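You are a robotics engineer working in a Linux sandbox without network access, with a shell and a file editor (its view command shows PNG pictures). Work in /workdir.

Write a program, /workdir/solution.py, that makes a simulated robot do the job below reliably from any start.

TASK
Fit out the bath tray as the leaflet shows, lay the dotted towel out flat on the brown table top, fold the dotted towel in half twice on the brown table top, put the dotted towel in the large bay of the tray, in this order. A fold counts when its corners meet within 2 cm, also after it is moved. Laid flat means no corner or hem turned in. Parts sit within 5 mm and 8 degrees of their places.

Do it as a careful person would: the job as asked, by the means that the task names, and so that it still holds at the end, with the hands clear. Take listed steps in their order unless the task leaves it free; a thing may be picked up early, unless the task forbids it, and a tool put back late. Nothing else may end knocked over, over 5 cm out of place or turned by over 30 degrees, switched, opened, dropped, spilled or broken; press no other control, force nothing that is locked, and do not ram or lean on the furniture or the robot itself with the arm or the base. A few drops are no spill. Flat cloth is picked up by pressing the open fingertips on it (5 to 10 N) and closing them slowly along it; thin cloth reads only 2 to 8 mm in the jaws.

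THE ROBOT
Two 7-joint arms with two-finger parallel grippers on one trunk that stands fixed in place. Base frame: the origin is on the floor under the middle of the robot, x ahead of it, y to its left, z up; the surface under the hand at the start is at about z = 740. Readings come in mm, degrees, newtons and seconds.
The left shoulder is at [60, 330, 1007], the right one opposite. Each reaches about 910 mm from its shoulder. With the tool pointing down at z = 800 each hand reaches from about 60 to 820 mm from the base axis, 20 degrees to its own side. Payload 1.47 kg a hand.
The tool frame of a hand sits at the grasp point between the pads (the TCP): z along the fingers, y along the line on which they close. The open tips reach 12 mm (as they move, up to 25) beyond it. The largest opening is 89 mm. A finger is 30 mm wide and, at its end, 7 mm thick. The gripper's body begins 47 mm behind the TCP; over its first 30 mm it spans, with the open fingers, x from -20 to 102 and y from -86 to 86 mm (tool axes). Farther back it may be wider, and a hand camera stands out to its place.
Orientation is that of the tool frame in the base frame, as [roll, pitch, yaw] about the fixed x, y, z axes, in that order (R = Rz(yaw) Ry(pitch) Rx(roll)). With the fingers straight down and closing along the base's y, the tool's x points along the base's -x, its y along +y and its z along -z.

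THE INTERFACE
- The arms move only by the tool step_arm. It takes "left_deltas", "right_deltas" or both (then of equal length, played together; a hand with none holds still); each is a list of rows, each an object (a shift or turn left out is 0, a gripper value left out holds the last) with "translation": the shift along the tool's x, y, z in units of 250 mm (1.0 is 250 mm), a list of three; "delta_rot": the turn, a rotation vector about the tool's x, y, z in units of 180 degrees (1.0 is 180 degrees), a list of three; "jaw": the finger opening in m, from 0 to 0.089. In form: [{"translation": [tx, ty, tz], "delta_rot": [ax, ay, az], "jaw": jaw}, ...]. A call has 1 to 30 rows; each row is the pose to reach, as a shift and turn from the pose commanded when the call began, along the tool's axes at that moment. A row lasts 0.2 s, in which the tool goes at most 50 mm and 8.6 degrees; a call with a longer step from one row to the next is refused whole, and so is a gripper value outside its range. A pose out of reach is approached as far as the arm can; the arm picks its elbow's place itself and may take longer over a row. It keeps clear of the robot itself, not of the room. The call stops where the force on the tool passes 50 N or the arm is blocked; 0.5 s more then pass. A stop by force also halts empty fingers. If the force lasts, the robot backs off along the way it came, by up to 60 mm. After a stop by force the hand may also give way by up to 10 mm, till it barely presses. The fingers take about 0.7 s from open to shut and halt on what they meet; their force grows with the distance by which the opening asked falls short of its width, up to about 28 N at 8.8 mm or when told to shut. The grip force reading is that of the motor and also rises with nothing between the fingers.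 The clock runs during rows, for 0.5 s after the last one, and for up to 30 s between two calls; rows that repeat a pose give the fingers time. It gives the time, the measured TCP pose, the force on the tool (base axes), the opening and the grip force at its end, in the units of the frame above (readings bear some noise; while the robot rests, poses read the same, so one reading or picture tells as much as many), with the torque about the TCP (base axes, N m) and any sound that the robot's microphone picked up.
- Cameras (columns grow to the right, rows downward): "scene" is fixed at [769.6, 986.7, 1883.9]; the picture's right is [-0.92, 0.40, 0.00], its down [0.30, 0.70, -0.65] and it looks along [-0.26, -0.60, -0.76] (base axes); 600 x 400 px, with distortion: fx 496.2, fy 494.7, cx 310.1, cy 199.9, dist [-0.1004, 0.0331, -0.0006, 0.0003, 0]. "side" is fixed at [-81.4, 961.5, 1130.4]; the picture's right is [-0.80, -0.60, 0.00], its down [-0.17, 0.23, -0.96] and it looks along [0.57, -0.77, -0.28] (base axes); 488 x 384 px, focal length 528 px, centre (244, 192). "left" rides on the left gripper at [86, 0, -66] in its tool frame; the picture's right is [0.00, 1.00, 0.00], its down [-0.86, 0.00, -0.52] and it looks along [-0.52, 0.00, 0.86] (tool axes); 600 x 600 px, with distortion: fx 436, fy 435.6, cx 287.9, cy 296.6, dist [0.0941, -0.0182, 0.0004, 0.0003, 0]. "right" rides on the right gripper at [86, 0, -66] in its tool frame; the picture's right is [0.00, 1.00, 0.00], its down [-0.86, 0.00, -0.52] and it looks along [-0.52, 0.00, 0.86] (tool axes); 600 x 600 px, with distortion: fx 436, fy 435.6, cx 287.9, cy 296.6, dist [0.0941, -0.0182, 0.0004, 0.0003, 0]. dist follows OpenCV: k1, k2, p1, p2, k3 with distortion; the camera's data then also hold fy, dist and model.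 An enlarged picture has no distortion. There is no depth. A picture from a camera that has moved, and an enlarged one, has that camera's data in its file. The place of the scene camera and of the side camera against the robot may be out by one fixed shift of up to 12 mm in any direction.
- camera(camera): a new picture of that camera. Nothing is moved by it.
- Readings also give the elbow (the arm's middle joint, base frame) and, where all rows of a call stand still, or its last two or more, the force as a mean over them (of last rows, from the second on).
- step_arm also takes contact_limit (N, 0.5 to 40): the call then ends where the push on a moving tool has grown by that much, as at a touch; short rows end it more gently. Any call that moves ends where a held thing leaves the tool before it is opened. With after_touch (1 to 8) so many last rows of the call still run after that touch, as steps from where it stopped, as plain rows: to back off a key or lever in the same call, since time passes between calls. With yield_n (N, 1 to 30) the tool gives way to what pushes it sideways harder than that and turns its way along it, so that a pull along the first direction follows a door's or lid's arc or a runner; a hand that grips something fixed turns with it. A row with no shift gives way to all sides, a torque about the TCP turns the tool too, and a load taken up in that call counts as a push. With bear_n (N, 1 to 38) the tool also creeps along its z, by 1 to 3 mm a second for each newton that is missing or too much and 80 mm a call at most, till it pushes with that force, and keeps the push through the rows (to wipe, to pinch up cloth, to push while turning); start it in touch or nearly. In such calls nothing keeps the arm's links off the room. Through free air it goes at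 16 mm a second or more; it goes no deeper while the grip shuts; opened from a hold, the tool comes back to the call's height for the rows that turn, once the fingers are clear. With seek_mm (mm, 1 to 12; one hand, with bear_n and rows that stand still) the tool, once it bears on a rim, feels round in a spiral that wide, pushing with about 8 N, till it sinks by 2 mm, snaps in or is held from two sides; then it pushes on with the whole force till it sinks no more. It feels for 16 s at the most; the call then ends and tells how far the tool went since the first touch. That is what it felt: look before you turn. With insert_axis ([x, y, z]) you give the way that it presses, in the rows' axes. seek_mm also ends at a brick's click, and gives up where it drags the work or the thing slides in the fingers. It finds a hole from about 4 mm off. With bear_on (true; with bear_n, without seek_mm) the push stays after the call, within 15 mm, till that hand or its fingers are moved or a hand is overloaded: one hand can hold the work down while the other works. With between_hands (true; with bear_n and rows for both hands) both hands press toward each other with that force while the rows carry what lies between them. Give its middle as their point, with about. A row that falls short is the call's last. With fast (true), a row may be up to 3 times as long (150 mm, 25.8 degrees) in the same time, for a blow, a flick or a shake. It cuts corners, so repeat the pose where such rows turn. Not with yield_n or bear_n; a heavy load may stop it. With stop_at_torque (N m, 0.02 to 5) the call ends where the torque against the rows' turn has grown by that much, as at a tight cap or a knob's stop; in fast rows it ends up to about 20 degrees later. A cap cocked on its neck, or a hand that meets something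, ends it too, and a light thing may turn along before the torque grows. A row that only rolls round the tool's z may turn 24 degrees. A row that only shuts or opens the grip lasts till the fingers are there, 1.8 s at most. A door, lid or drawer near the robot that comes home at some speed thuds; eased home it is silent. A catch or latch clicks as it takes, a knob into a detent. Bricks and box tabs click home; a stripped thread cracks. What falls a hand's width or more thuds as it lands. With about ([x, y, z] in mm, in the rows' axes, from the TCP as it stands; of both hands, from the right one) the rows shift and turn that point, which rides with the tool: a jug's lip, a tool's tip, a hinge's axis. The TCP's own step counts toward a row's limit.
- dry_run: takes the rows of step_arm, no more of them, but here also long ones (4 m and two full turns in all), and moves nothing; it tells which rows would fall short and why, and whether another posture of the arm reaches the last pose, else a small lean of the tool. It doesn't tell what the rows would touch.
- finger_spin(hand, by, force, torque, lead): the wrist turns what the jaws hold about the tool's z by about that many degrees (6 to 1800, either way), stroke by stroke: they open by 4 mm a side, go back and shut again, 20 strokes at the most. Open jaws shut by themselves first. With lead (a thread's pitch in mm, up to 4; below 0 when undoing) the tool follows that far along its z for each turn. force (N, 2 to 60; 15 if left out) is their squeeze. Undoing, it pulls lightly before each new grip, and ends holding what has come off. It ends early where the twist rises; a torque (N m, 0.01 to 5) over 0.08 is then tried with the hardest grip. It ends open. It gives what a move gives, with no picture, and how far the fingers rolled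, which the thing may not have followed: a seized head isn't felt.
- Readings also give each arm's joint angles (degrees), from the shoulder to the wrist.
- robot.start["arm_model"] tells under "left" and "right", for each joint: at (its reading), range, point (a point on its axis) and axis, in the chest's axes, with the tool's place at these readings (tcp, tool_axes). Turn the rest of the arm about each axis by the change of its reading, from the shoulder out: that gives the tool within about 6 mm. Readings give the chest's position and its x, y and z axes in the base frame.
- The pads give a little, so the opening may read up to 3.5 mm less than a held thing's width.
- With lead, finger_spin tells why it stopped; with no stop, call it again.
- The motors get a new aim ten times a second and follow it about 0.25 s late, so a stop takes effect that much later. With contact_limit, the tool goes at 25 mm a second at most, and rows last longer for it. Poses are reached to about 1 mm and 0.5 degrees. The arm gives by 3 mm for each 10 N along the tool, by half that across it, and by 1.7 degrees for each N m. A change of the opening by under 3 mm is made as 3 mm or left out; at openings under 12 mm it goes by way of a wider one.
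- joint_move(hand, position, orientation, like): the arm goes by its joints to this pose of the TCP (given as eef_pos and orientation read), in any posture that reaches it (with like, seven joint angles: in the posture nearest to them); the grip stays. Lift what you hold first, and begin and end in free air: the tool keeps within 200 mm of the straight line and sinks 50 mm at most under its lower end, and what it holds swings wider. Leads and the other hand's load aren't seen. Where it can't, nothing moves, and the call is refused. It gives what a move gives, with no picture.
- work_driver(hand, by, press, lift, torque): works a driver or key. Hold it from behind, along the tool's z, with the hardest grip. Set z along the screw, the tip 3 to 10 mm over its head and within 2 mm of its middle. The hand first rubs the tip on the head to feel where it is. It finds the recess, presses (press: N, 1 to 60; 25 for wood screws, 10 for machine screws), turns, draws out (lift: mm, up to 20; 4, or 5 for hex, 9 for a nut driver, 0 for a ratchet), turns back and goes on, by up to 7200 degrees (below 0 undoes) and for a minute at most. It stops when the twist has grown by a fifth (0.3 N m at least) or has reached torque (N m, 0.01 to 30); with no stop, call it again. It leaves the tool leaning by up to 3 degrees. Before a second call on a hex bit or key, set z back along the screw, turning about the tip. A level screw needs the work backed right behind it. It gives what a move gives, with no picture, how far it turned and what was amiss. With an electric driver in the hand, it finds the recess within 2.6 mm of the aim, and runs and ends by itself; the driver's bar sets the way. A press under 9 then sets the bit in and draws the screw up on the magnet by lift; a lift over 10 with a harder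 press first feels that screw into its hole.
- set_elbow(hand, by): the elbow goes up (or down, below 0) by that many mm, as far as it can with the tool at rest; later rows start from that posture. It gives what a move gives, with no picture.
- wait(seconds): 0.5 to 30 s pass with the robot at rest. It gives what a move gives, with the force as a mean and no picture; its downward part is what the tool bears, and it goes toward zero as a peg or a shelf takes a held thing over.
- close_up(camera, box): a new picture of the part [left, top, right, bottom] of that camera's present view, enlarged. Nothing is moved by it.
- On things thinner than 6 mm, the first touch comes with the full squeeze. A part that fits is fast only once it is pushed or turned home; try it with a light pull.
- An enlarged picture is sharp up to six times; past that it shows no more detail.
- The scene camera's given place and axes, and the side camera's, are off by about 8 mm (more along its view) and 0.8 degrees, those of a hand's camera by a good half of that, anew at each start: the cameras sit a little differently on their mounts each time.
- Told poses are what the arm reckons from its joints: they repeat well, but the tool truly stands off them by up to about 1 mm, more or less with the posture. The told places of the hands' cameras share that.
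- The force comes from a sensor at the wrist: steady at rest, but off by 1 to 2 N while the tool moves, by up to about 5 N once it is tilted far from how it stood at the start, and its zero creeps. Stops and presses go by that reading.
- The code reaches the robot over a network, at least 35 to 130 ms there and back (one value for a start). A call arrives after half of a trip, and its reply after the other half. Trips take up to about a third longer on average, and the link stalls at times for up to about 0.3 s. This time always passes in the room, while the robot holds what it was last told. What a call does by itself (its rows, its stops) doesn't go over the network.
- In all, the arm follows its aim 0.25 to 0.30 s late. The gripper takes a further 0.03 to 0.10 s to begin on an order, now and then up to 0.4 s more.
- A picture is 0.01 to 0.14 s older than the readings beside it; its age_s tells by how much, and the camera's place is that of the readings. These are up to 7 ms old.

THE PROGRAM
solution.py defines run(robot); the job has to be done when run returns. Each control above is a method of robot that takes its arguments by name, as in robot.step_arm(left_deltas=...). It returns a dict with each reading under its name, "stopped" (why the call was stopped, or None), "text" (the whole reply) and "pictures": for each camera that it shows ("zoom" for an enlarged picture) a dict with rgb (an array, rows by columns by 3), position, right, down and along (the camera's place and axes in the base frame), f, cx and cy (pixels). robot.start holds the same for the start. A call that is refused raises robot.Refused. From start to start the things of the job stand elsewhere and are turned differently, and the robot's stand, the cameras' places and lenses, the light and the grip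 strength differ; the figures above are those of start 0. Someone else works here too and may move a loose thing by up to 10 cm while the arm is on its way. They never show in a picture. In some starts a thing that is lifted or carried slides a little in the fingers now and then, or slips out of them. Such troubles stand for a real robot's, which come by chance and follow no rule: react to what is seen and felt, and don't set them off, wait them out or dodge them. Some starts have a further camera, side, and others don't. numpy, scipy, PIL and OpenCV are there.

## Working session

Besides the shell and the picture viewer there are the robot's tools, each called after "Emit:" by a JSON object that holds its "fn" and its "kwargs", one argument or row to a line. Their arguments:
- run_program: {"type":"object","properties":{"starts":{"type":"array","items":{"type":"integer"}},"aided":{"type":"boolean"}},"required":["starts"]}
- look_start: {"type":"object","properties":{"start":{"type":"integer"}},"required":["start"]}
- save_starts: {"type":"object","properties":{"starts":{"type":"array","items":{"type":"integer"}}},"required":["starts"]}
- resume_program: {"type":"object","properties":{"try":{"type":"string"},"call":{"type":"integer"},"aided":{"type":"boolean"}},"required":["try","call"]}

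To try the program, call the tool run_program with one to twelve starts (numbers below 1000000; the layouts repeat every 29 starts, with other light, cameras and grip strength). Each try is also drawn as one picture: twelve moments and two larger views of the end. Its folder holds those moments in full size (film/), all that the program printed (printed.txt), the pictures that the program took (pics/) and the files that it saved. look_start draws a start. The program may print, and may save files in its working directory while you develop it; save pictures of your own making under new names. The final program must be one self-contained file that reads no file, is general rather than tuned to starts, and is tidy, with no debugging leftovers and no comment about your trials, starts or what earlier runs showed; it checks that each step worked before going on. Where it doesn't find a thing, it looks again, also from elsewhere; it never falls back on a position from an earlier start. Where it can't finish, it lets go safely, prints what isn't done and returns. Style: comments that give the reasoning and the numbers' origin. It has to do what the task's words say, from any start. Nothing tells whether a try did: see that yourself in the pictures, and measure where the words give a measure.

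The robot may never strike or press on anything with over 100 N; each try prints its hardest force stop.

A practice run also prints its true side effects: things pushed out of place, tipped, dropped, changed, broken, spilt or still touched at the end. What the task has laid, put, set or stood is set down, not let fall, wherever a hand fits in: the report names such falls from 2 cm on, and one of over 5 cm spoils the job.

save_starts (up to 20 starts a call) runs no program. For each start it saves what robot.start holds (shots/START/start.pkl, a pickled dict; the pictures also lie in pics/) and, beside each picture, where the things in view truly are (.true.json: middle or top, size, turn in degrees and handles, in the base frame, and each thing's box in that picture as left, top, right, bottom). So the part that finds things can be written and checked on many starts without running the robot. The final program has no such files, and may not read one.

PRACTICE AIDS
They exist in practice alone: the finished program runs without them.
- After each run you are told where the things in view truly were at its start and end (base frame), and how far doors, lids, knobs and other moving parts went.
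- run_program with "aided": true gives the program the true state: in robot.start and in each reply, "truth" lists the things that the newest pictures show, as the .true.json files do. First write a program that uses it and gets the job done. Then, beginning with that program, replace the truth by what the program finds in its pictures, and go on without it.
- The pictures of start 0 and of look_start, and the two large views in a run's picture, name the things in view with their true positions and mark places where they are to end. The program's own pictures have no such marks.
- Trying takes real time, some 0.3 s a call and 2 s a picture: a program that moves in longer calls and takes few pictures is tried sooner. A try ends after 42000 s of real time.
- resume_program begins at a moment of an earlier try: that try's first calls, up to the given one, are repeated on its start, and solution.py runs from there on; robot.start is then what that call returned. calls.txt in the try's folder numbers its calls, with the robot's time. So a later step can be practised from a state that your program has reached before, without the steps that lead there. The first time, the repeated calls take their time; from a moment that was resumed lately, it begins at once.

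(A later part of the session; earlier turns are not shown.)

```bash
cd /workdir && cat src/h_towel.py
```

```text
# ---------------------------------------------------------------------------------------------
# Handling cloth
# ---------------------------------------------------------------------------------------------

LAYER = 1.9             # the cloth's thickness, as the fingertips feel it
BITE = 36.0             # how far in from a corner the inner finger comes down
AHEAD, LEFTWARD = np.eye(2)


def fingertips(pose):
    """The middle of the shut fingers' ends (30 by 14), at the height of their lowest edge."""
    axes = tool_axes(pose)
    return pose[:3] + axes[:, 2] * tip_length(0) - UP * (abs(axes[2, :2]) @ [15, 7])


def tip_pose(hand, point, heading, lean=(0, 0)):
    """The pose with the shut fingertips at this point, turned and leant as the arm needs it."""
    pose = np.array([*point, heading, *lean], float)
    roll, outward = wrist_roll(hand, pose), unit(pose[:2] - shoulder(hand)[:2])
    pose[3] += SIDE[hand] * (np.clip(roll, -158, 158) - roll)
    for _ in range(20):
        pose[:3] += point - fingertips(pose)
        spare = spare_reach(hand, pose)
        if 14 < spare < 500:
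            break
        pose[4:] += 2 * outward * np.sign(100 - spare)
    return pose


def pad_end(pose, opening, side):
    """The lower edge of the pad that stands to this side."""
    axes = tool_axes(pose)
    return pose[:3] + axes @ [0, np.sign(axes[:2, 1] @ side) * opening / 2, tip_length(opening)]


def arms_meet(poses):
    """Seen from above, a wrist has to stay 130 from the other forearm, and the hands apart."""
    wrists = {hand: (pose[:3] - 247 * tool_axes(pose)[:, 2])[:2] for hand, pose in poses.items()}
    gap = min(norm(np.linspace(wrists[hand], shoulder(hand)[:2]) - wrists[OTHER[hand]]).min()
              for hand in SIDE)
    return gap < 130 or clearance(poses['left'], 30, np.vstack(hand_parts(poses['right'], 30))) < 12


def lean_apart(poses, hands):
    """Lean these hands to their own sides, about their fingertips, till the arms are clear."""
    poses = dict(poses)
    for hand in list(hands) * 14:
        if not arms_meet(poses):
            break
        pose = poses[hand]
        poses[hand] = tip_pose(hand, fingertips(pose), pose[3], pose[4:] - [0, 3 * SIDE[hand]])
    return poses


def kept_apart(ways):
    """The same ways, with the hands leaning apart wherever two come close."""
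    if len(ways) == 1:
        return ways
    stages = [lean_apart(zip(ways, poses), SIDE) for poses in zip(*ways.values())]
    return {hand: [stage[hand] for stage in stages] for hand in ways}


class Pinch:
    """A hand's way to take cloth, with the jaws closing along the tip's inward way.

    The inner finger comes down `bite` in from the edge and stays, while the outer one sweeps
    the edge up to it. `facing` is the side to which the hand's camera looks.
    """

    def __init__(self, hand, tip, facing, bite=BITE):
        self.hand, self.tip, self.facing, self.bite = hand, tip, facing, bite
        self.opening = bite + 10
        point = at_height(tip.bite(bite - self.opening / 2), TABLE)
        heading = in_range(hand, [*point, angle_of(tip.inward) + 90 * facing, 0, 0])[3]
        self.pose = tip_pose(hand, point, heading)
        self.hover = tip_pose(hand, point + 140 * UP, heading)
        self.inward = toward(self.pose[3] - 90 * facing)
        self.strain = norm(self.pose[4:])
        # On which side of the jaws, along the tool's x, a true corner's long hem comes out.
        self.long_side = 0 if tip.hems is None else -np.sign(toward(self.pose[3]) @ tip.hems[0])


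class ClothHands:
    """Looks at the towel, takes it, carries it and lets go of it."""

    def __init__(self, cell):
        self.cell = cell
        self.centre = None      # about where the towel is
        self.outline = None     # as the last overview showed it
        self.holds = {}         # by hand: the pinch with which it has the towel

    # Looking -----------------------------------------------------------------------------------

    def find(self):
        cell = self.cell
        for lookouts in (LOOKOUTS, MORE_LOOKOUTS):
            if len(cell.heap) == 0:
                cell.note_heap([view for hand in SIDE for view in cell.scan(hand, lookouts)])
        if len(cell.heap) == 0:
            raise Trouble('the towel was not found')
        self.centre, cell.heap = np.median(cell.heap, 0)[:2], np.empty((0, 3))

    def overview(self, height, hand='left'):
        """See the whole towel from above, with a hand that holds nothing."""
        cell = self.cell
        if self.centre is None:
            self.find()
        if hand in self.holds or not self.holds and self.centre[1] < -180:
            hand = 'right'
        if OTHER[hand] not in self.holds:
            cell.park(OTHER[hand])
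        for _ in range(3):
            # Aimed short of the middle, as the fingers fill the picture's lowest third.
            point = at_height(self.centre - 0.22 * height * AHEAD, TABLE)
            view = cell.look_at(hand, point, height, 180, 10)
            cloth = Cloth(view, self.centre, 330, covers=cell.hand_parts(OTHER[hand]))
            if cloth.area < 5000:
                self.centre = None
                raise Trouble('the towel is no longer where it was')
            last, self.centre, self.outline = self.centre, cloth.box().mean(0), cloth.outline
            if self.holds or not cloth.cut.any() or norm(self.centre - last) < 15:
                break
        return cloth

    def aim(self, pinch, leeway):
        """Go over the place and look again; a single corner is measured anew from there."""
        cell, hand, tip = self.cell, pinch.hand, pinch.tip
        self.make_room(hand, pinch.pose)
        cell.travel(hand, pinch.hover, OPEN)
        cloth = Cloth(cell.look(hand), tip.place, 110, covers=cell.hand_parts(OTHER[hand]))
        for seen in cloth.tips() if pinch.bite == BITE else ():
            shift = norm(seen.place - tip.place)
            if shift < leeway and seen.inward @ tip.inward > 0.6:
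                aimed = Pinch(hand, seen, pinch.facing)
                better = seen.hems is not None or tip.hems is None or shift > 10
                return aimed if better and self.can_pinch(aimed) else pinch
        near = cloth.outline[~cloth.cut & (norm(cloth.outline - tip.place) < 70)]
        if len(near) == 0 or np.quantile(cKDTree(self.outline).query(near)[0], 0.6) > leeway / 2:
            raise Trouble('the towel has moved')
        return pinch

    # Taking and letting go ---------------------------------------------------------------------

    def is_clear(self, hand, way, opening):
        points = self.cell.obstacles()
        return (all(reachable(hand, pose) for pose in way)
                and all(clearance(pose, opening, points) > 4 for pose in way[::-1]))

    def first_clear(self, plans):
        for ways in map(kept_apart, plans):
            if all(self.is_clear(hand, way, 10) for hand, way in ways.items()):
                return ways
        raise Trouble('there is no room to lay the towel')

    def can_pinch(self, pinch):
        return (pinch.strain < 7 and pinch.pose[0] > self.cell.table_edge
                and self.is_clear(pinch.hand, [pinch.hover, pinch.pose], pinch.opening))

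    def make_room(self, hand, pose):
        """Get the other hand out of the way of this pose: it parks, or leans if it holds cloth."""
        cell, other = self.cell, OTHER[hand]
        poses = {hand: pose, other: cell.pose(other)}
        if arms_meet(poses) and other in self.holds:
            leant = lean_apart(poses, [other])[other]
            cell.move(self.first_clear({other: [shifted(leant, rise * UP)]} for rise in (0, 20, 40)))
        elif arms_meet(poses):
            cell.park(other)

    def touch(self, hand, pose, opening, height):
        """Feel down toward a pose from that far above; gives it as it is at the first touch."""
        cell = self.cell
        cell.move({hand: shifted(pose, height * UP)}, opening=opening)
        cell.glide({hand: shifted(pose, -5 * UP)}, step=4, contact_limit=3)
        return lifted_to(pose, cell.place(hand)[2] + 0.3 * max(cell.force(hand)[2], 0))

    def close_on(self, pinch):
        """Press the open fingertips down, shut them slowly and lift what they have."""
        cell, hand, widest = self.cell, pinch.hand, pinch.opening
        self.make_room(hand, pinch.pose)
        pose = self.touch(hand, pinch.pose, widest, 20 if pinch.tip.score > 0.6 else 45)
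        anchor = pad_end(pose, widest, pinch.inward)
        gap = np.clip(pad_end(pose, widest, -pinch.inward)[2] - TABLE - 1, 0, 9) * pinch.tip.free

        def standing(opening):
            """The inner finger on the cloth, and the hand leant till the outer meets the table."""
            lean = np.degrees(gap / (max(opening, 0.6 * widest) + 7)) * pinch.inward
            leant = pose + [0, 0, 0, 0, *lean]
            return shifted(leant, anchor - pad_end(leant, opening, pinch.inward))

        if gap > LAYER:
            anchor = pad_end(self.touch(hand, standing(widest), widest, 6), widest, pinch.inward)
        openings = np.r_[widest, np.linspace(widest, 0, int(widest / 6) + 2), 0, 0]
        # Arm and pads give 0.45 mm a newton, so 3.5 mm past the first touch press with 8 N. The
        # fingers are a row late, and a row that moved them alone would wait for them.
        path = [shifted(standing(opening), (0.4 * (row % 2) - 3.7) * UP)
                for row, opening in enumerate([widest, *openings[:-1]])]
        cell.play({hand: path}, openings)
        cell.glide({hand: tip_pose(hand, anchor + 22 * UP, pose[3])}, step=15)
        if self.has_cloth(hand):
            self.holds[hand] = pinch

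    def has_cloth(self, hand):
        return 1.0 < self.cell.opening(hand) < 22

    def take(self, *pinches):
        """Pinch with one hand after the other; one that misses looks and tries again."""
        if not all(map(self.can_pinch, pinches)):
            raise Trouble('the hands cannot take the towel where it lies')
        for pinch in pinches:
            for leeway in (25, 50, 50):
                if pinch.hand not in self.holds:
                    self.close_on(self.aim(pinch, leeway))
            if pinch.hand not in self.holds:
                raise Trouble(f'the {pinch.hand} hand does not get hold of the towel')

    def carry(self, ways, step=30):
        self.cell.move(ways, step=step)
        if not all(map(self.has_cloth, self.holds)):
            raise Trouble('the towel slipped out')

    def let_go(self, hand, outward, floor=TABLE, reach=24):
        """Open, and lay the end that stood in the jaws over outward, as the cloth keeps a bend.

        The inner finger stays at first, then swings round the bend so as not to drag, and pats
        the end down at `reach` from there.
        """
        cell, pose = self.cell, self.cell.pose(hand)
        root = at_height(fingertips(pose), floor)

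        def at(out, rise):
            return tip_pose(hand, root + [*out * outward, rise], pose[3])

        self.make_room(hand, at(0, 7))
        if norm(pose - at(0, 7)) > 4:
            cell.glide({hand: at(0, 7)})
        openings = np.array([10, 20, 30, 30])
        cell.play({hand: [at(opening / 2, 8) for opening in openings]}, openings)
        self.holds.pop(hand, None)
        swing = [at(15 + share * reach, rise) for share, rise in ((0, 18), (0.6, 18), (0.9, 10), (1, 0))]
        if reach and self.is_clear(hand, swing, 30):
            cell.glide({hand: swing}, step=6, contact_limit=5)
        cell.move({hand: [lifted_to(cell.pose(hand), floor + 65), at(10, 110)]})

    # Smoothing ---------------------------------------------------------------------------------

    def point_at(self, hand, corner, marks):
        """Bring the shut fingers over a corner; gives their poses for (depth, height) marks."""
        cell = self.cell
        points = [at_height(corner.bite(depth), TABLE + height) for depth, height in marks]
        for spin, lean in itertools.product((90, 135, 45, 0), (0, 12, 24)):
            headings = [in_range(hand, [*points[0], heading, 0, 0])[3]
                        for heading in angle_of(corner.inward) + spin + np.array([0, 180])]
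            for heading in sorted(headings, key=lambda heading: abs(heading - cell.pose(hand)[3])):
                way = [tip_pose(hand, point, heading, -lean * corner.inward) for point in points]
                if self.is_clear(hand, way, 4):
                    self.make_room(hand, way[0])
                    cell.travel(hand, shifted(way[0], 60 * UP), 0)
                    return way
        raise Trouble(f'the {hand} hand cannot get at a corner')

    def stroke(self, corners, below=0):
        """Lay these hands' corners over outward, from just clear of flat cloth, and pat them."""
        cell, start = self.cell, 45 + 2 * max(corner.missing for corner in corners.values())
        marks = np.add([(start, 20), (start, 5), (30, 5.5), (18, 7), (10, 4), (10, 0), (10, 0),
                        (10, 10)], [0, below])
        ways = {hand: self.point_at(hand, corner, marks) for hand, corner in corners.items()}
        cell.move({hand: way[0] for hand, way in ways.items()})
        cell.move(ways, step=12)
        cell.move({hand: shifted(way[-1], 80 * UP) for hand, way in ways.items()})

    def slide(self, corners, shifts):
        """Press these hands' fingertips on near corners, and take the top layer through shifts."""
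        cell, ways = self.cell, {}
        for hand, corner in corners.items():
            pose = self.touch(hand, self.point_at(hand, corner, [(34, 0)])[0], 0, 20)
            marks = np.repeat([(0, 0), *shifts[hand]], 2, 0)    # 2 mm past the touch are 4 N
            ways[hand] = [shifted(pose, [*shift, -2]) for shift in marks]
            ways[hand].append(shifted(ways[hand][-1], 16 * UP))
        cell.move(ways, step=9)
        cell.move({hand: shifted(way[-1], 75 * UP) for hand, way in ways.items()})
```

```bash
cd /workdir && cat src/i_fold.py && cat src/z_run.py
```

```text
# ---------------------------------------------------------------------------------------------
# Spreading, folding and stowing the towel
# ---------------------------------------------------------------------------------------------

INSET = 10.0            # of a folding pinch from the hem: the hem itself is held, and hangs straight


def corner_way(hand, points, facing, share):
    """Poses that lay a corner down along a trail without twisting it.

    One hem is spanned between the hands, and the other leaves the jaws downward at first and
    backward in the end. The cloth stays smooth if the pads' lower edge halves the angle between
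    the two; `facing` tells which way the tool's x then points.
    """
    way = []
    for point, (cos, sin) in zip(points, toward([90, 100, 130, 165, 180])):
        edge = facing * unit([-share * cos, -SIDE[hand], 0.7 * sin])
        down = unit(edge * edge[2] - UP)
        pose = pose_from(point, np.array([edge, np.cross(down, edge), down]).T, way[-1][3] if way else 0)
        way.append(tip_pose(hand, point, (pose if way else in_range(hand, pose))[3], pose[4:]))
    return way


def by_hands(frame, wanted):
    """These corners of the frame, the near and then the far ones, each by the hand on its side."""
    for pair in sorted({k // 2 for k in wanted}):
        yield {('right', 'left')[k % 2]: frame[k] for k in wanted if k // 2 == pair}


class Folder(ClothHands):
    """Each step looks first, does one thing, and gives the step that is to follow.

    Pinched corners keep a kink, so the folds leave them alone: the towel is lifted by the line
    on which it is to be folded, its halves fall together, and it is laid down again.
    """

    def __init__(self, cell):
        super().__init__(cell)
        self.shunned = []       # places where pinching has led nowhere
        self.touch_ups = []     # what has been tried since the towel was last laid down
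        self.corner = self.find_room()

    def tray_side(self):
        return self.cell.things[TRAY].skin[:, 1].max()

    def find_room(self):
        """Where the flat towel's far right corner had best be, with room for the hands all round."""
        nearest = np.array([self.cell.table_edge + SHORT, self.tray_side()])
        points = self.cell.obstacles()
        points = points[points[:, 2] < TABLE + 130][::2]
        tree = cKDTree(points[:, :2])

        def room(corner):
            tips = map(Tip, corner + grid((-SHORT, 0), (0, LONG)), grid((1, -1), (1, -1)))
            pinches = list(map(corner_pinch, ('right', 'left') * 2, tips, (-1, 1, 1, -1)))
            spares = [spare_reach(pinch.hand, pinch.pose) for pinch in pinches]
            towel = corner + grid(np.linspace(-SHORT, 0, 30), np.linspace(0, LONG, 30))
            gaps = [clearance(pinch.pose, pinch.opening, points) for pinch in pinches]
            gaps += [corner[0] - nearest[0] - 5, 2 * tree.query(towel)[0].min(),
                     min(spares) - 5, 505 - max(spares)]
            return -np.exp(-np.array(gaps) / 12).sum() - sum(pinch.strain for pinch in pinches)

        return max(nearest + grid(range(10, 140, 8), range(45, 270, 20)), key=room)

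    # Spreading ---------------------------------------------------------------------------------

    def promise(self, pinch):
        return pinch.tip.score - 0.4 * sum(norm(place - pinch.tip.place) < 40 for place in self.shunned)

    def merit(self, pair):
        """How much two pinches promise: most do two true corners with a long hem between them."""
        left, right = (self.cell.pose(pinch.hand) if pinch.hand in self.holds else pinch.pose
                       for pinch in pair)
        line = (left - right)[:2]
        swing = wrap(angle_of(line) - 90)
        if norm(line) < 170 or abs(swing) > 120:
            return -np.inf
        merit = min(norm(line), 300) / 600 - abs(swing) / 900 - 0.8 * (norm(line) > LONG - 15)
        for pinch in pair:
            if pinch.hand not in self.holds:
                tip, to_other = pinch.tip, -SIDE[pinch.hand] * unit(line)
                merit += self.promise(pinch)
                if tip.hems is not None:
                    merit += (tip.hems @ to_other > 0.85) @ [0.5, -0.3]
                    merit -= 0.08 * SIDE[pinch.hand] * np.linalg.det(tip.hems)  # it stays face up
                # Turning to the hang should not wind the cloth round.
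                twist = wrap(angle_of(tip.inward) - angle_of(to_other))
                merit -= abs(pinch.pose[3] - 180 * SIDE[pinch.hand] - swing - twist) / 600
        return merit

    def choose(self, tips):
        """Pinches for the empty hands; a single one if no two hands can take it at once."""
        options = {}
        for hand in SIDE:
            pinches = (corner_pinch(hand, tip, facing) for tip in tips for facing in (1, -1))
            options[hand] = ([self.holds[hand]] if hand in self.holds
                             else list(filter(self.can_pinch, pinches)))
        best = max(itertools.product(*options.values()), key=self.merit, default=None)
        if best and self.merit(best) > -1:
            return [pinch for pinch in best if pinch.hand not in self.holds]
        singles = options['left'] + options['right']
        if self.holds or not singles:
            raise Trouble('the towel offers no place to take it by')
        return [max(singles, key=self.promise)]

    def stretch(self):
        """Hang the towel between the hands and part them till it is taut; gives the span."""
        cell = self.cell
        poses = {hand: cell.pose(hand) for hand in SIDE}
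        left, right = (fingertips(pose) for pose in poses.values())
        apart, swing = norm((left - right)[:2]), wrap(angle_of(left - right) - 90)
        span = min(apart - 10, 295)
        start, top = (left + right) / 2, at_height(self.corner + [-260, LONG / 2], TABLE + 320)
        ways = {hand: [] for hand in SIDE}
        for share, rise in ((0, 0.25), (0.25, 0.65), (0.5, 0.9), (0.75, 1), (1, 1)):
            middle = start + (top - start) * [share, share, rise]
            half = at_height(toward(90 + (1 - share) * swing), 0) * (apart + rise * (span - apart)) / 2
            for hand, pose in poses.items():
                heading = pose[3] + share * (180 * SIDE[hand] - pose[3])
                ways[hand].append(tip_pose(hand, middle + SIDE[hand] * half, heading))
        self.carry(ways, 45)
        cell.glide({hand: shifted(way[-1], [0, SIDE[hand] * (400 - span) / 2, 0])
                    for hand, way in ways.items()}, step=5, contact_limit=2.5)
        return norm(fingertips(cell.pose('left')) - fingertips(cell.pose('right')))

    def lay_plans(self, span, drop, drag, facings=None):
        """Ways from the hang down and ahead to where the far hem is to lie, the best first."""
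        shifts = ([0, 0], [-8, 10], [-16, 25], [-30, 45], [10, -10], [-45, 70])
        for shift, share in itertools.product(shifts, (1, 0.6, 0.25)):
            ways = {}
            for hand in SIDE:
                end = self.corner + shift + [-0.7 * BITE, 0.7 * BITE + span * (hand == 'left')]
                # Dragging draws the near hem out; the hands keep 260 from the robot's middle.
                points = trail(end, AHEAD, drop, min(drag, end[0] - drop - 285), 7)
                ways[hand] = (corner_way(hand, points, facings[hand], share) if facings
                              else [tip_pose(hand, point, 180 * SIDE[hand]) for point in points])
            yield ways

    def lay_by_hem(self, span):
        facings = {}
        for hand, pinch in self.holds.items():
            tip, other = pinch.tip, self.holds[OTHER[hand]].tip
            hem = other.place - tip.place if tip.hems is None else tip.hems[0]
            facings[hand] = np.sign(tool_axes(pinch.pose)[:2, 0] @ hem)
        self.carry(self.first_clear(self.lay_plans(span - 1, SHORT - 0.7 * BITE, 100, facings)), 35)
        self.let_go({hand: unit(AHEAD + SIDE[hand] * LEFTWARD) for hand in SIDE})

    def lay_by_diagonal(self, span):
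        """It comes to lie with its two other corners open; the surer hand keeps its hold."""
        self.carry(self.first_clear(self.lay_plans(span - 10, 245, 30)), 35)
        surer = max(SIDE, key=lambda hand: self.holds[hand].tip.score)
        tip = self.holds[surer].tip
        tip.place = self.cell.place(surer)[:2]
        freed = list(SIDE) if tip.hems is None else [OTHER[surer]]
        self.shunned = [self.cell.place(freed[0])[:2]]
        self.let_go({hand: SIDE[hand] * LEFTWARD for hand in freed})

    def draw_out(self, hand):
        """Lift the towel with one hand, and lay it down at its full length along the table."""
        cell = self.cell
        cell.park(OTHER[hand])
        pose, outward = cell.pose(hand), SIDE[hand] * LEFTWARD
        roll = np.clip(wrist_roll(hand, pose), -150, 150)

        def with_roll(point):
            heading = angle_of(point - shoulder(hand)) + SIDE[hand] * (180 + roll)
            return tip_pose(hand, point, heading)

        end = np.array([self.corner[0] - 190, self.tray_side() + 330]) + 235 * outward
        ways = self.first_clear({hand: list(map(with_roll, trail(end, outward, 370, drag, 7)))}
                                for drag in (20, -50, -110))
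        cell.travel(hand, with_roll(at_height(fingertips(pose), TABLE + 420)))
        self.carry(ways, 45)
        self.centre = end - 210 * outward
        self.let_go({hand: 0 * outward})

    def spread(self, corners=()):
        """Take the towel by two points and lay it down anew; the span tells which they were."""
        tips = [Tip(corner.bite(max(corner.missing - 3, 0)), corner.inward) for corner in corners]
        pinches = self.choose(tips or self.overview(520).tips())
        self.shunned += [pinch.tip.place for pinch in pinches]
        self.take(*pinches)
        self.shunned, self.centre = [], self.corner + [-SHORT / 2, LONG / 2]
        span = self.stretch() if len(self.holds) == 2 else 0
        # Between the jaws a short hem spans about 220, a long one 310 and a diagonal 400.
        if 275 < span < 365:
            self.lay_by_hem(span)
            self.touch_ups = []
            return self.smooth
        if span > 275:
            self.lay_by_diagonal(span)
        else:
            self.put_down()
        return self.spread

    def put_down(self):
        """Leave the towel to the hand that more surely has a corner, and let that lay it down."""
        keeper = max(self.holds, key=lambda hand: self.holds[hand].tip.score)
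        if self.holds.pop(OTHER[keeper], None):
            self.cell.grip(OPEN, OTHER[keeper])
        self.draw_out(keeper)

    def smooth(self):
        """See to the corners and pull out wrinkles; fold the towel once it lies flat."""
        cloth, done = self.overview(520), self.touch_ups
        frame = cloth.frame()
        turned_in = [k for k in range(4) if frame[k].missing > 7.5]
        slacks = [SHORT, SHORT, LONG, LONG] - cloth.sides()
        if slacks.max() > 50 or cloth.area < 0.88 * LONG * SHORT:
            return self.spread
        if any(done.count(k) == 2 for k in turned_in):
            # What strokes don't bring out is tucked under; taken by its near hem, it turns over.
            return self.spread(frame[:2])
        if turned_in:
            done[:] = [each for each in done if each != 'press'] + turned_in
            for corners in by_hands(frame, turned_in):
                self.stroke(corners)
        elif slacks[:2].max() > 18 or cloth.area < 0.95 * LONG * SHORT:
            return self.spread(frame[2:])
        elif 'press' not in done:
            done.append('press')
            for corners in by_hands(frame, range(4)):
                self.press_out(corners)
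        elif slacks[2:].max() > 10 and done.count('tug') < 3:
            done.append('tug')
            self.tug(*(frame[:2] if slacks[2] > slacks[3] else frame[2:]), slacks[2:].max())
        else:
            self.fold_first(cloth)
            return self.fold_second
        return self.smooth

    # Folding -----------------------------------------------------------------------------------

    def fold_first(self, cloth):
        """Lift it by the middles of its short hems, and lay it with the crease toward the robot."""
        cell = self.cell
        right, left = cloth.middle(0, 2), cloth.middle(1, 3)
        across = right.inward[::-1] * [1, -1]
        span = norm(left.place - right.place) - 2 * INSET + 4       # a little taut
        ends = [np.array([max(cell.table_edge + ahead, 300), self.tray_side() + aside])
                for aside in (255, 290, 330, 370) for ahead in (70, 45)]
        ways = self.first_clear(
            {hand: [tip_pose(hand, point, 90 * SIDE[hand])
                    for point in trail(end + SIDE[hand] * span / 2 * LEFTWARD, -AHEAD, 135, 45, 8)]
             for hand in SIDE} for end in ends)
        self.take(*[Pinch(hand, Tip(hem.bite(INSET), across), SIDE[hand], 62)
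                    for hand, hem in (('right', right), ('left', left))])
        self.carry({hand: [tip_pose(hand, at_height(cell.place(hand), TABLE + 170), way[0][3]), *way]
                    for hand, way in ways.items()})
        self.centre = np.mean([way[-1][:2] for way in ways.values()], 0) + 55 * AHEAD
        self.let_go({hand: -AHEAD for hand in SIDE}, 3 * LAYER)

    def fold_second(self):
        """Lift the strip by its middle, and lay it with the new crease toward the tray.

        A pinch takes both layers only at the first crease. The ridge that it raises runs right
        across, and is then gripped deep in its middle, so that the towel hangs level.
        """
        cell, cloth = self.cell, self.overview(440)
        if self.misfit(cloth, (SHORT / 2, LONG), (2, 3)) > self.tolerance:
            return self.spread
        crease = cloth.middle(0, 1)
        middle = crease.bite(SHORT / 4)
        end = np.array([middle[0], self.tray_side() + 130])
        points = [at_height(middle, TABLE + 225), *trail(end, -LEFTWARD, 195, 35, 12)]
        ways = self.first_clear([{'right': [tip_pose('right', point, -180) for point in points]}])
        cell.park('left')
        self.take(Pinch('right', Tip(crease.bite(14), cloth.middle(0, 2).inward), 1, 66))
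        over = shifted(cell.pose('right'), [*middle - crease.bite(14), 0])
        cell.grip(30, 'right')
        cell.move({'right': [over, lifted_to(over, TABLE + tip_length(0) + 9)]}, step=15)
        cell.grip(0, 'right')
        self.carry(ways)
        self.centre = end + 75 * LEFTWARD
        self.let_go({'right': -LEFTWARD}, 5 * LAYER)
        return self.stow

    def misfit(self, cloth, size, open_corners):
        return np.abs(cloth.sides() - np.repeat(size, 2)).max()

    def stow(self):
        """Take it by the second crease, and trail it into the bay over the tray's far wall."""
        cell, cloth = self.cell, self.overview(340)
        if self.misfit(cloth, (SHORT / 2, LONG / 2), (3,)) > self.tolerance:
            return self.spread
        cell.park('left')
        cell.view_tray()
        tray, crease = cell.things[TRAY], cloth.middle(0, 2)
        floor = tray.world(BAY_FLOOR)
        pinch = Pinch('right', crease, 1, STOW_BITE + 10, STOW_BITE, layers=4)
        way = [tip_pose('right', at_height(crease.bite(depth), TABLE + height), pinch.pose[3])
               for depth, height in ((80, 110), (130, 200), (130, 300))]
        way += [tip_pose('right', floor + tray.axes @ [ahead, 0, height], wrap(tray.yaw) - 270)
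                for ahead, height in ((150, 295), (155, 180), (90, 145), (10, 80), (-42, 35), (STOW_BITE - 110, 14))]
        ways = self.first_clear([{'right': way}])
        self.take(pinch)
        self.carry(ways)
        self.centre = floor[:2]
        self.let_go({'right': 0 * AHEAD}, 22)
        return self.inspect

    def inspect(self):
        cloth = self.overview(340, 'right')
        return None

    def recover(self):
        """Lift the empty hands clear, and lay down what still hangs."""
        cell = self.cell
        self.holds = {hand: pinch for hand, pinch in self.holds.items() if self.has_cloth(hand)}
        for hand in SIDE:
            if cell.place(hand)[2] < TABLE + 80:
                self.holds.pop(hand, None)
                cell.grip(30, hand)
                cell.glide({hand: lifted_to(cell.pose(hand), TABLE + 150)})
        if self.holds:
            self.put_down()

    def run(self, step=None):
        step, repeats = step or self.spread, 0
        self.tolerance = 45
        for _ in range(ROUNDS):
            try:
                following = step()
            except Trouble as trouble:
                print(f'Trying again: {trouble}.')
                following, repeats = step, repeats + 3
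                with contextlib.suppress(Trouble):
                    self.recover()
            if following is None:
                return
            repeats = repeats + 1 if following == step else 0
            step = following if repeats < 10 else self.spread
        raise Trouble('the towel is not done')


ROUNDS = 24
STOW_BITE = 50


def run(robot):
    cell = Cell(robot)
    try:
        cell.survey()
        for shape in Fitter(cell).fit_out():
            print(f'Not done: the {shape.name} is not in its place.')
        Folder(cell).run()
    except Trouble as trouble:
        print(f'Not done: {trouble}.')
```

```bash
cd /workdir && cat src/g_cloth.py && grep -n "def trail" -A22 old/h_towel_027.py
```

```text
# ---------------------------------------------------------------------------------------------
# Reading the towel
#
# Its dots stand in 30 rows parallel to the short hems, 13.7 apart both ways, every other row set
# off by half. Places on the cloth are (along the long hem, along the short hem) from a corner.
# A fold cuts through dots and a hem never does, which tells a corner from a mere point.
# ---------------------------------------------------------------------------------------------

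LONG, SHORT = 410.0, 320.0
HALF_PITCH = 6.83
GLARE = 1.5             # by how much the white cloth's outline seems to lie outside its hem


class CornerPattern:
    """The dots round a corner; the row along its short hem is a full one or an offset one."""

    def __init__(self, offset):
        steps = grid(range(-3, 10, 2), range(10))
        steps = steps[((steps[:, 0] // 2 + steps[:, 1] + offset) % 2 == 1) & (steps.sum(1) < 11)]
        dots = HALF_PITCH * steps[np.argsort(steps.max(1) + steps.sum(1) / 2)]
        self.dots = dots[dots.min(1) > 0]
        self.left_out = dots[(dots[:, 0] > 0) & (dots[:, 1] == 0)][:2]  # the hem would cut them
        self.beyond = dots[(dots[:, 0] < 0) & (dots[:, 1] > 0)][:5]

    def carry(self, found, places):
        """Where places on the cloth lie, going by the nearest of the dots found so far."""
        known = np.c_[self.dots[:found.shape[1]], np.ones(found.shape[1])]
        shares = []
        for place in places:
            weights = np.exp(-norm(known[:, :2] - place) / 9)
            shares.append([*place, 1] @ np.linalg.pinv(known * weights[:, None]) * weights)
        return np.array(shares) @ found

    def hems(self, found):
        """What a millimetre along either hem comes to on the table."""
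        known = self.dots[:found.shape[1]]
        return np.linalg.pinv(known - known.mean(0)) @ found


class Tip:
    """A place to take the towel by. A true corner has `hems`: its long and its short one's way."""

    def __init__(self, place, inward, hems=None, score=1.0, free=1.0):
        self.place, self.inward, self.hems = place, unit(inward), hems
        self.score = score      # how surely it is a corner
        self.free = free        # the share of bare table round it
        self.missing = 0.0      # by how much the cloth falls short of it

    def bite(self, depth):
        return self.place + depth * self.inward


class Cloth:
    """The towel as one view shows it."""

    def __init__(self, view, centre, radius, z=TABLE + 3, covers=()):
        self.plan = plan = Plan(view, centre[:2] - radius, centre[:2] + radius, z, 0.6, covers)
        dots = dots_of(plan).astype(np.uint8)
        self.dots = plan.low + cv2.connectedComponentsWithStats(dots)[3][1:] * plan.step
        near = plan.seen & (cv2.distanceTransform(1 - dots, cv2.DIST_L2, 3) * plan.step < 13)
        red, blue = np.moveaxis(plan.tones[..., :2] + plan.tones[..., 2:], -1, 0)
        brightest = cv2.dilate(blur(blue, 1), disc(6 / plan.step))
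        self.white = near & (blue > np.maximum(brightest - 0.5, 0.3))
        self.mask = self.white | near & (blur(blue - red, 1) > 0.45)
        solid = cv2.morphologyEx(self.mask.astype(np.uint8), cv2.MORPH_CLOSE, disc(3))
        contours, _ = cv2.findContours(cv2.morphologyEx(solid, cv2.MORPH_OPEN, disc(3)),
                                       cv2.RETR_EXTERNAL, cv2.CHAIN_APPROX_NONE)
        contour = max(contours, key=cv2.contourArea, default=np.zeros((1, 1, 2), np.int32))
        self.area = cv2.contourArea(contour) * plan.step ** 2
        self.outline = plan.low + contour[:, 0] * plan.step
        inner_sight = cv2.erode(plan.seen.astype(np.uint8), disc(5), borderValue=0)
        self.cut = self.share(inner_sight, self.outline[None])[0] < 0.5

    def share(self, mask, points):
        return sample(mask.astype(np.float32), (points - self.plan.low) / self.plan.step)

    def match(self, pattern):
        """Try every three neighbouring dots as the first three of a corner.

        The pattern has to go on from them inward, and to end at both hems with a white margin.
        """
        tree = cKDTree(self.dots)
        near = tree.query(self.dots, 7)[1]
        found = np.vstack([self.dots[near[:, [0, *pair]]]
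                           for pair in itertools.permutations(range(1, 7), 2)])
        fit, weights = 0, 1 / pattern.dots[3:].sum(1)
        for place, weight in zip(pattern.dots[3:], weights / weights.sum()):
            guess = pattern.carry(found, [place])
            miss, index = tree.query(guess)
            found = np.hstack([found, np.where(miss[..., None] < 4.5, self.dots[index], guess)])
            fit = fit + weight * np.clip(1.4 - miss[:, 0] / 4, 0, 1)

        def beside_hems(mask, inset, line):
            return np.minimum(*[self.share(mask, pattern.carry(found, places)).mean(1)
                                for places in (grid([inset], line), grid(line, [inset]))])

        margin = beside_hems(self.white, 2.0, np.arange(3, 46, 2))
        free = beside_hems(self.plan.seen & ~self.mask, -5, np.arange(0, 30, 2))
        left_out = self.share(self.white, pattern.carry(found, pattern.left_out + [0, 2])).mean(1)
        goes_on = (tree.query(pattern.carry(found, pattern.beyond))[0] < 3).mean(1)
        hems = pattern.hems(found[:, :7])
        most, least = np.linalg.svd(hems, compute_uv=False).T
        regular = np.clip(2 * least - 0.6, 0, 1) * np.clip(4.6 - 3 * most, 0, 1)
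        scores = fit * regular * margin * (0.5 + 0.5 * left_out) * np.minimum(1.2 - goes_on, 1)
        places = pattern.carry(found, [(0, 0)])[:, 0]
        return [Tip(places[k], hems[k].sum(0), unit(hems[k]), scores[k], free[k])
                for k in np.flatnonzero(scores > 0.62)]

    def corners(self):
        """The true corners that lie open, on the table or on other cloth; the surest first."""
        corners = []
        if len(self.dots) > 12:
            matches = self.match(CornerPattern(0)) + self.match(CornerPattern(1))
            for corner in sorted(matches, key=lambda corner: -corner.score - corner.free):
                if all(norm(corner.place - other.place) > 20 for other in corners):
                    corners.append(corner)
        return corners

    def tips(self):
        """Corners that can be taken alone, then the outline's other sharp points."""
        tips = [corner for corner in self.corners() if corner.free > 0.8]
        arms = unit([np.roll(self.outline, way * 42, 0) - self.outline for way in (1, -1)])
        inward = unit(arms.sum(0))
        convex = self.share(self.mask, (self.outline + 8 * inward)[None])[0] > 0.5
        whole = ~(self.cut | np.roll(self.cut, 20) | np.roll(self.cut, -20))
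        sharpness = np.where(convex & whole, (arms[0] * arms[1]).sum(1), -1)
        for k in np.argsort(-sharpness)[:np.sum(sharpness > -0.75)]:
            if all(norm(self.outline[k] - other.place) > 30 for other in tips):
                tips.append(Tip(self.outline[k], inward[k], score=0.2 + 0.2 * sharpness[k]))
        return tips

    def box(self):
        """The corners of the least rectangle round it: near right, near left, far right, far left."""
        points = cv2.boxPoints(cv2.minAreaRect(self.outline.astype(np.float32))).astype(float)
        return np.array([max(points, key=lambda point: point @ way) for way in grid((-1, 1), (-1, 1))])

    def frame(self):
        """The same four as the hems give them, whatever has become of the corners themselves.

        Each is where the two sides' lines cross, fitted over 90 mm beside what is missing.
        """
        box, frame = self.box(), []
        for k, corner in enumerate(box):
            axes = unit(box[[k ^ 1, k ^ 2]] - corner)
            local, fits = (self.outline - corner) @ axes.T, []
            start = np.clip(1.5 * norm(local).min() + 8, 30, 90)
            for along, across in (local.T, local.T[::-1]):
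                side = (abs(along - start - 45) < 45) & (across < 0.5 * along + 10)
                fits.append(np.polyfit(along[side], across[side], 1) if side.sum() > 30 else (0, 30))
            (slope_a, offset_a), (slope_b, offset_b) = fits
            crossing = np.linalg.solve([[-slope_a, 1], [1, -slope_b]], [offset_a, offset_b])
            frame.append(Tip(corner + (crossing + GLARE) @ axes, axes.sum(0)))
            frame[k].missing = norm(self.outline - frame[k].place).min()
        return frame

    def middle(self, first, second):
        """The middle of the side between two corners of the frame, facing the opposite one."""
        places = np.array([corner.place for corner in self.frame()])
        middle = places[[first, second]].mean(0)
        return Tip(middle, places.mean(0) - middle)

    def sides(self):
        """The lengths of the frame's right, left, near and far side."""
        places = np.array([corner.place for corner in self.frame()])
        return norm(places[[0, 1, 0, 2]] - places[[2, 3, 1, 3]])
31:def trail(end, forward, drop, drag, thickness):
32-    """Points for the fingertips that lay down cloth which hangs `drop` below them.
33-
34-    Its lower end lands while the hand is already moving on, so it trails and is not tucked under.
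35-    """
36-    marks = ((drop + drag + 25, drop + 35), (0.8 * drop + 0.9 * drag, 0.8 * drop),
37-             (0.42 * drop + 0.6 * drag, 0.38 * drop), (30 + 0.2 * drag, thickness + 20),
38-             (0, thickness))
39-    return [at_height(end - back * forward, TABLE + height) for back, height in marks]
40-
41-
42-class Pinch:
43-    """A hand's way to take cloth: the jaws close along the tip's inward way.
44-
45-    With a `bite`, the inner finger comes down that far in from the edge and stays, while the
46-    outer one sweeps the edge up to it. Without, both close on the tip's place and raise a ridge.
47-    """
48-
49-    def __init__(self, hand, tip, facing, opening, bite=None, layers=1):
50-        self.hand, self.tip, self.facing, self.opening, self.bite = hand, tip, facing, opening, bite
51-        point = at_height(tip.bite(bite - opening / 2 if bite else 0), TABLE)
52-        pose = in_range(hand, [*point, angle_of(tip.inward) + 90 * facing, 0, 0])
53-        roll = wrist_roll(hand, pose)
```

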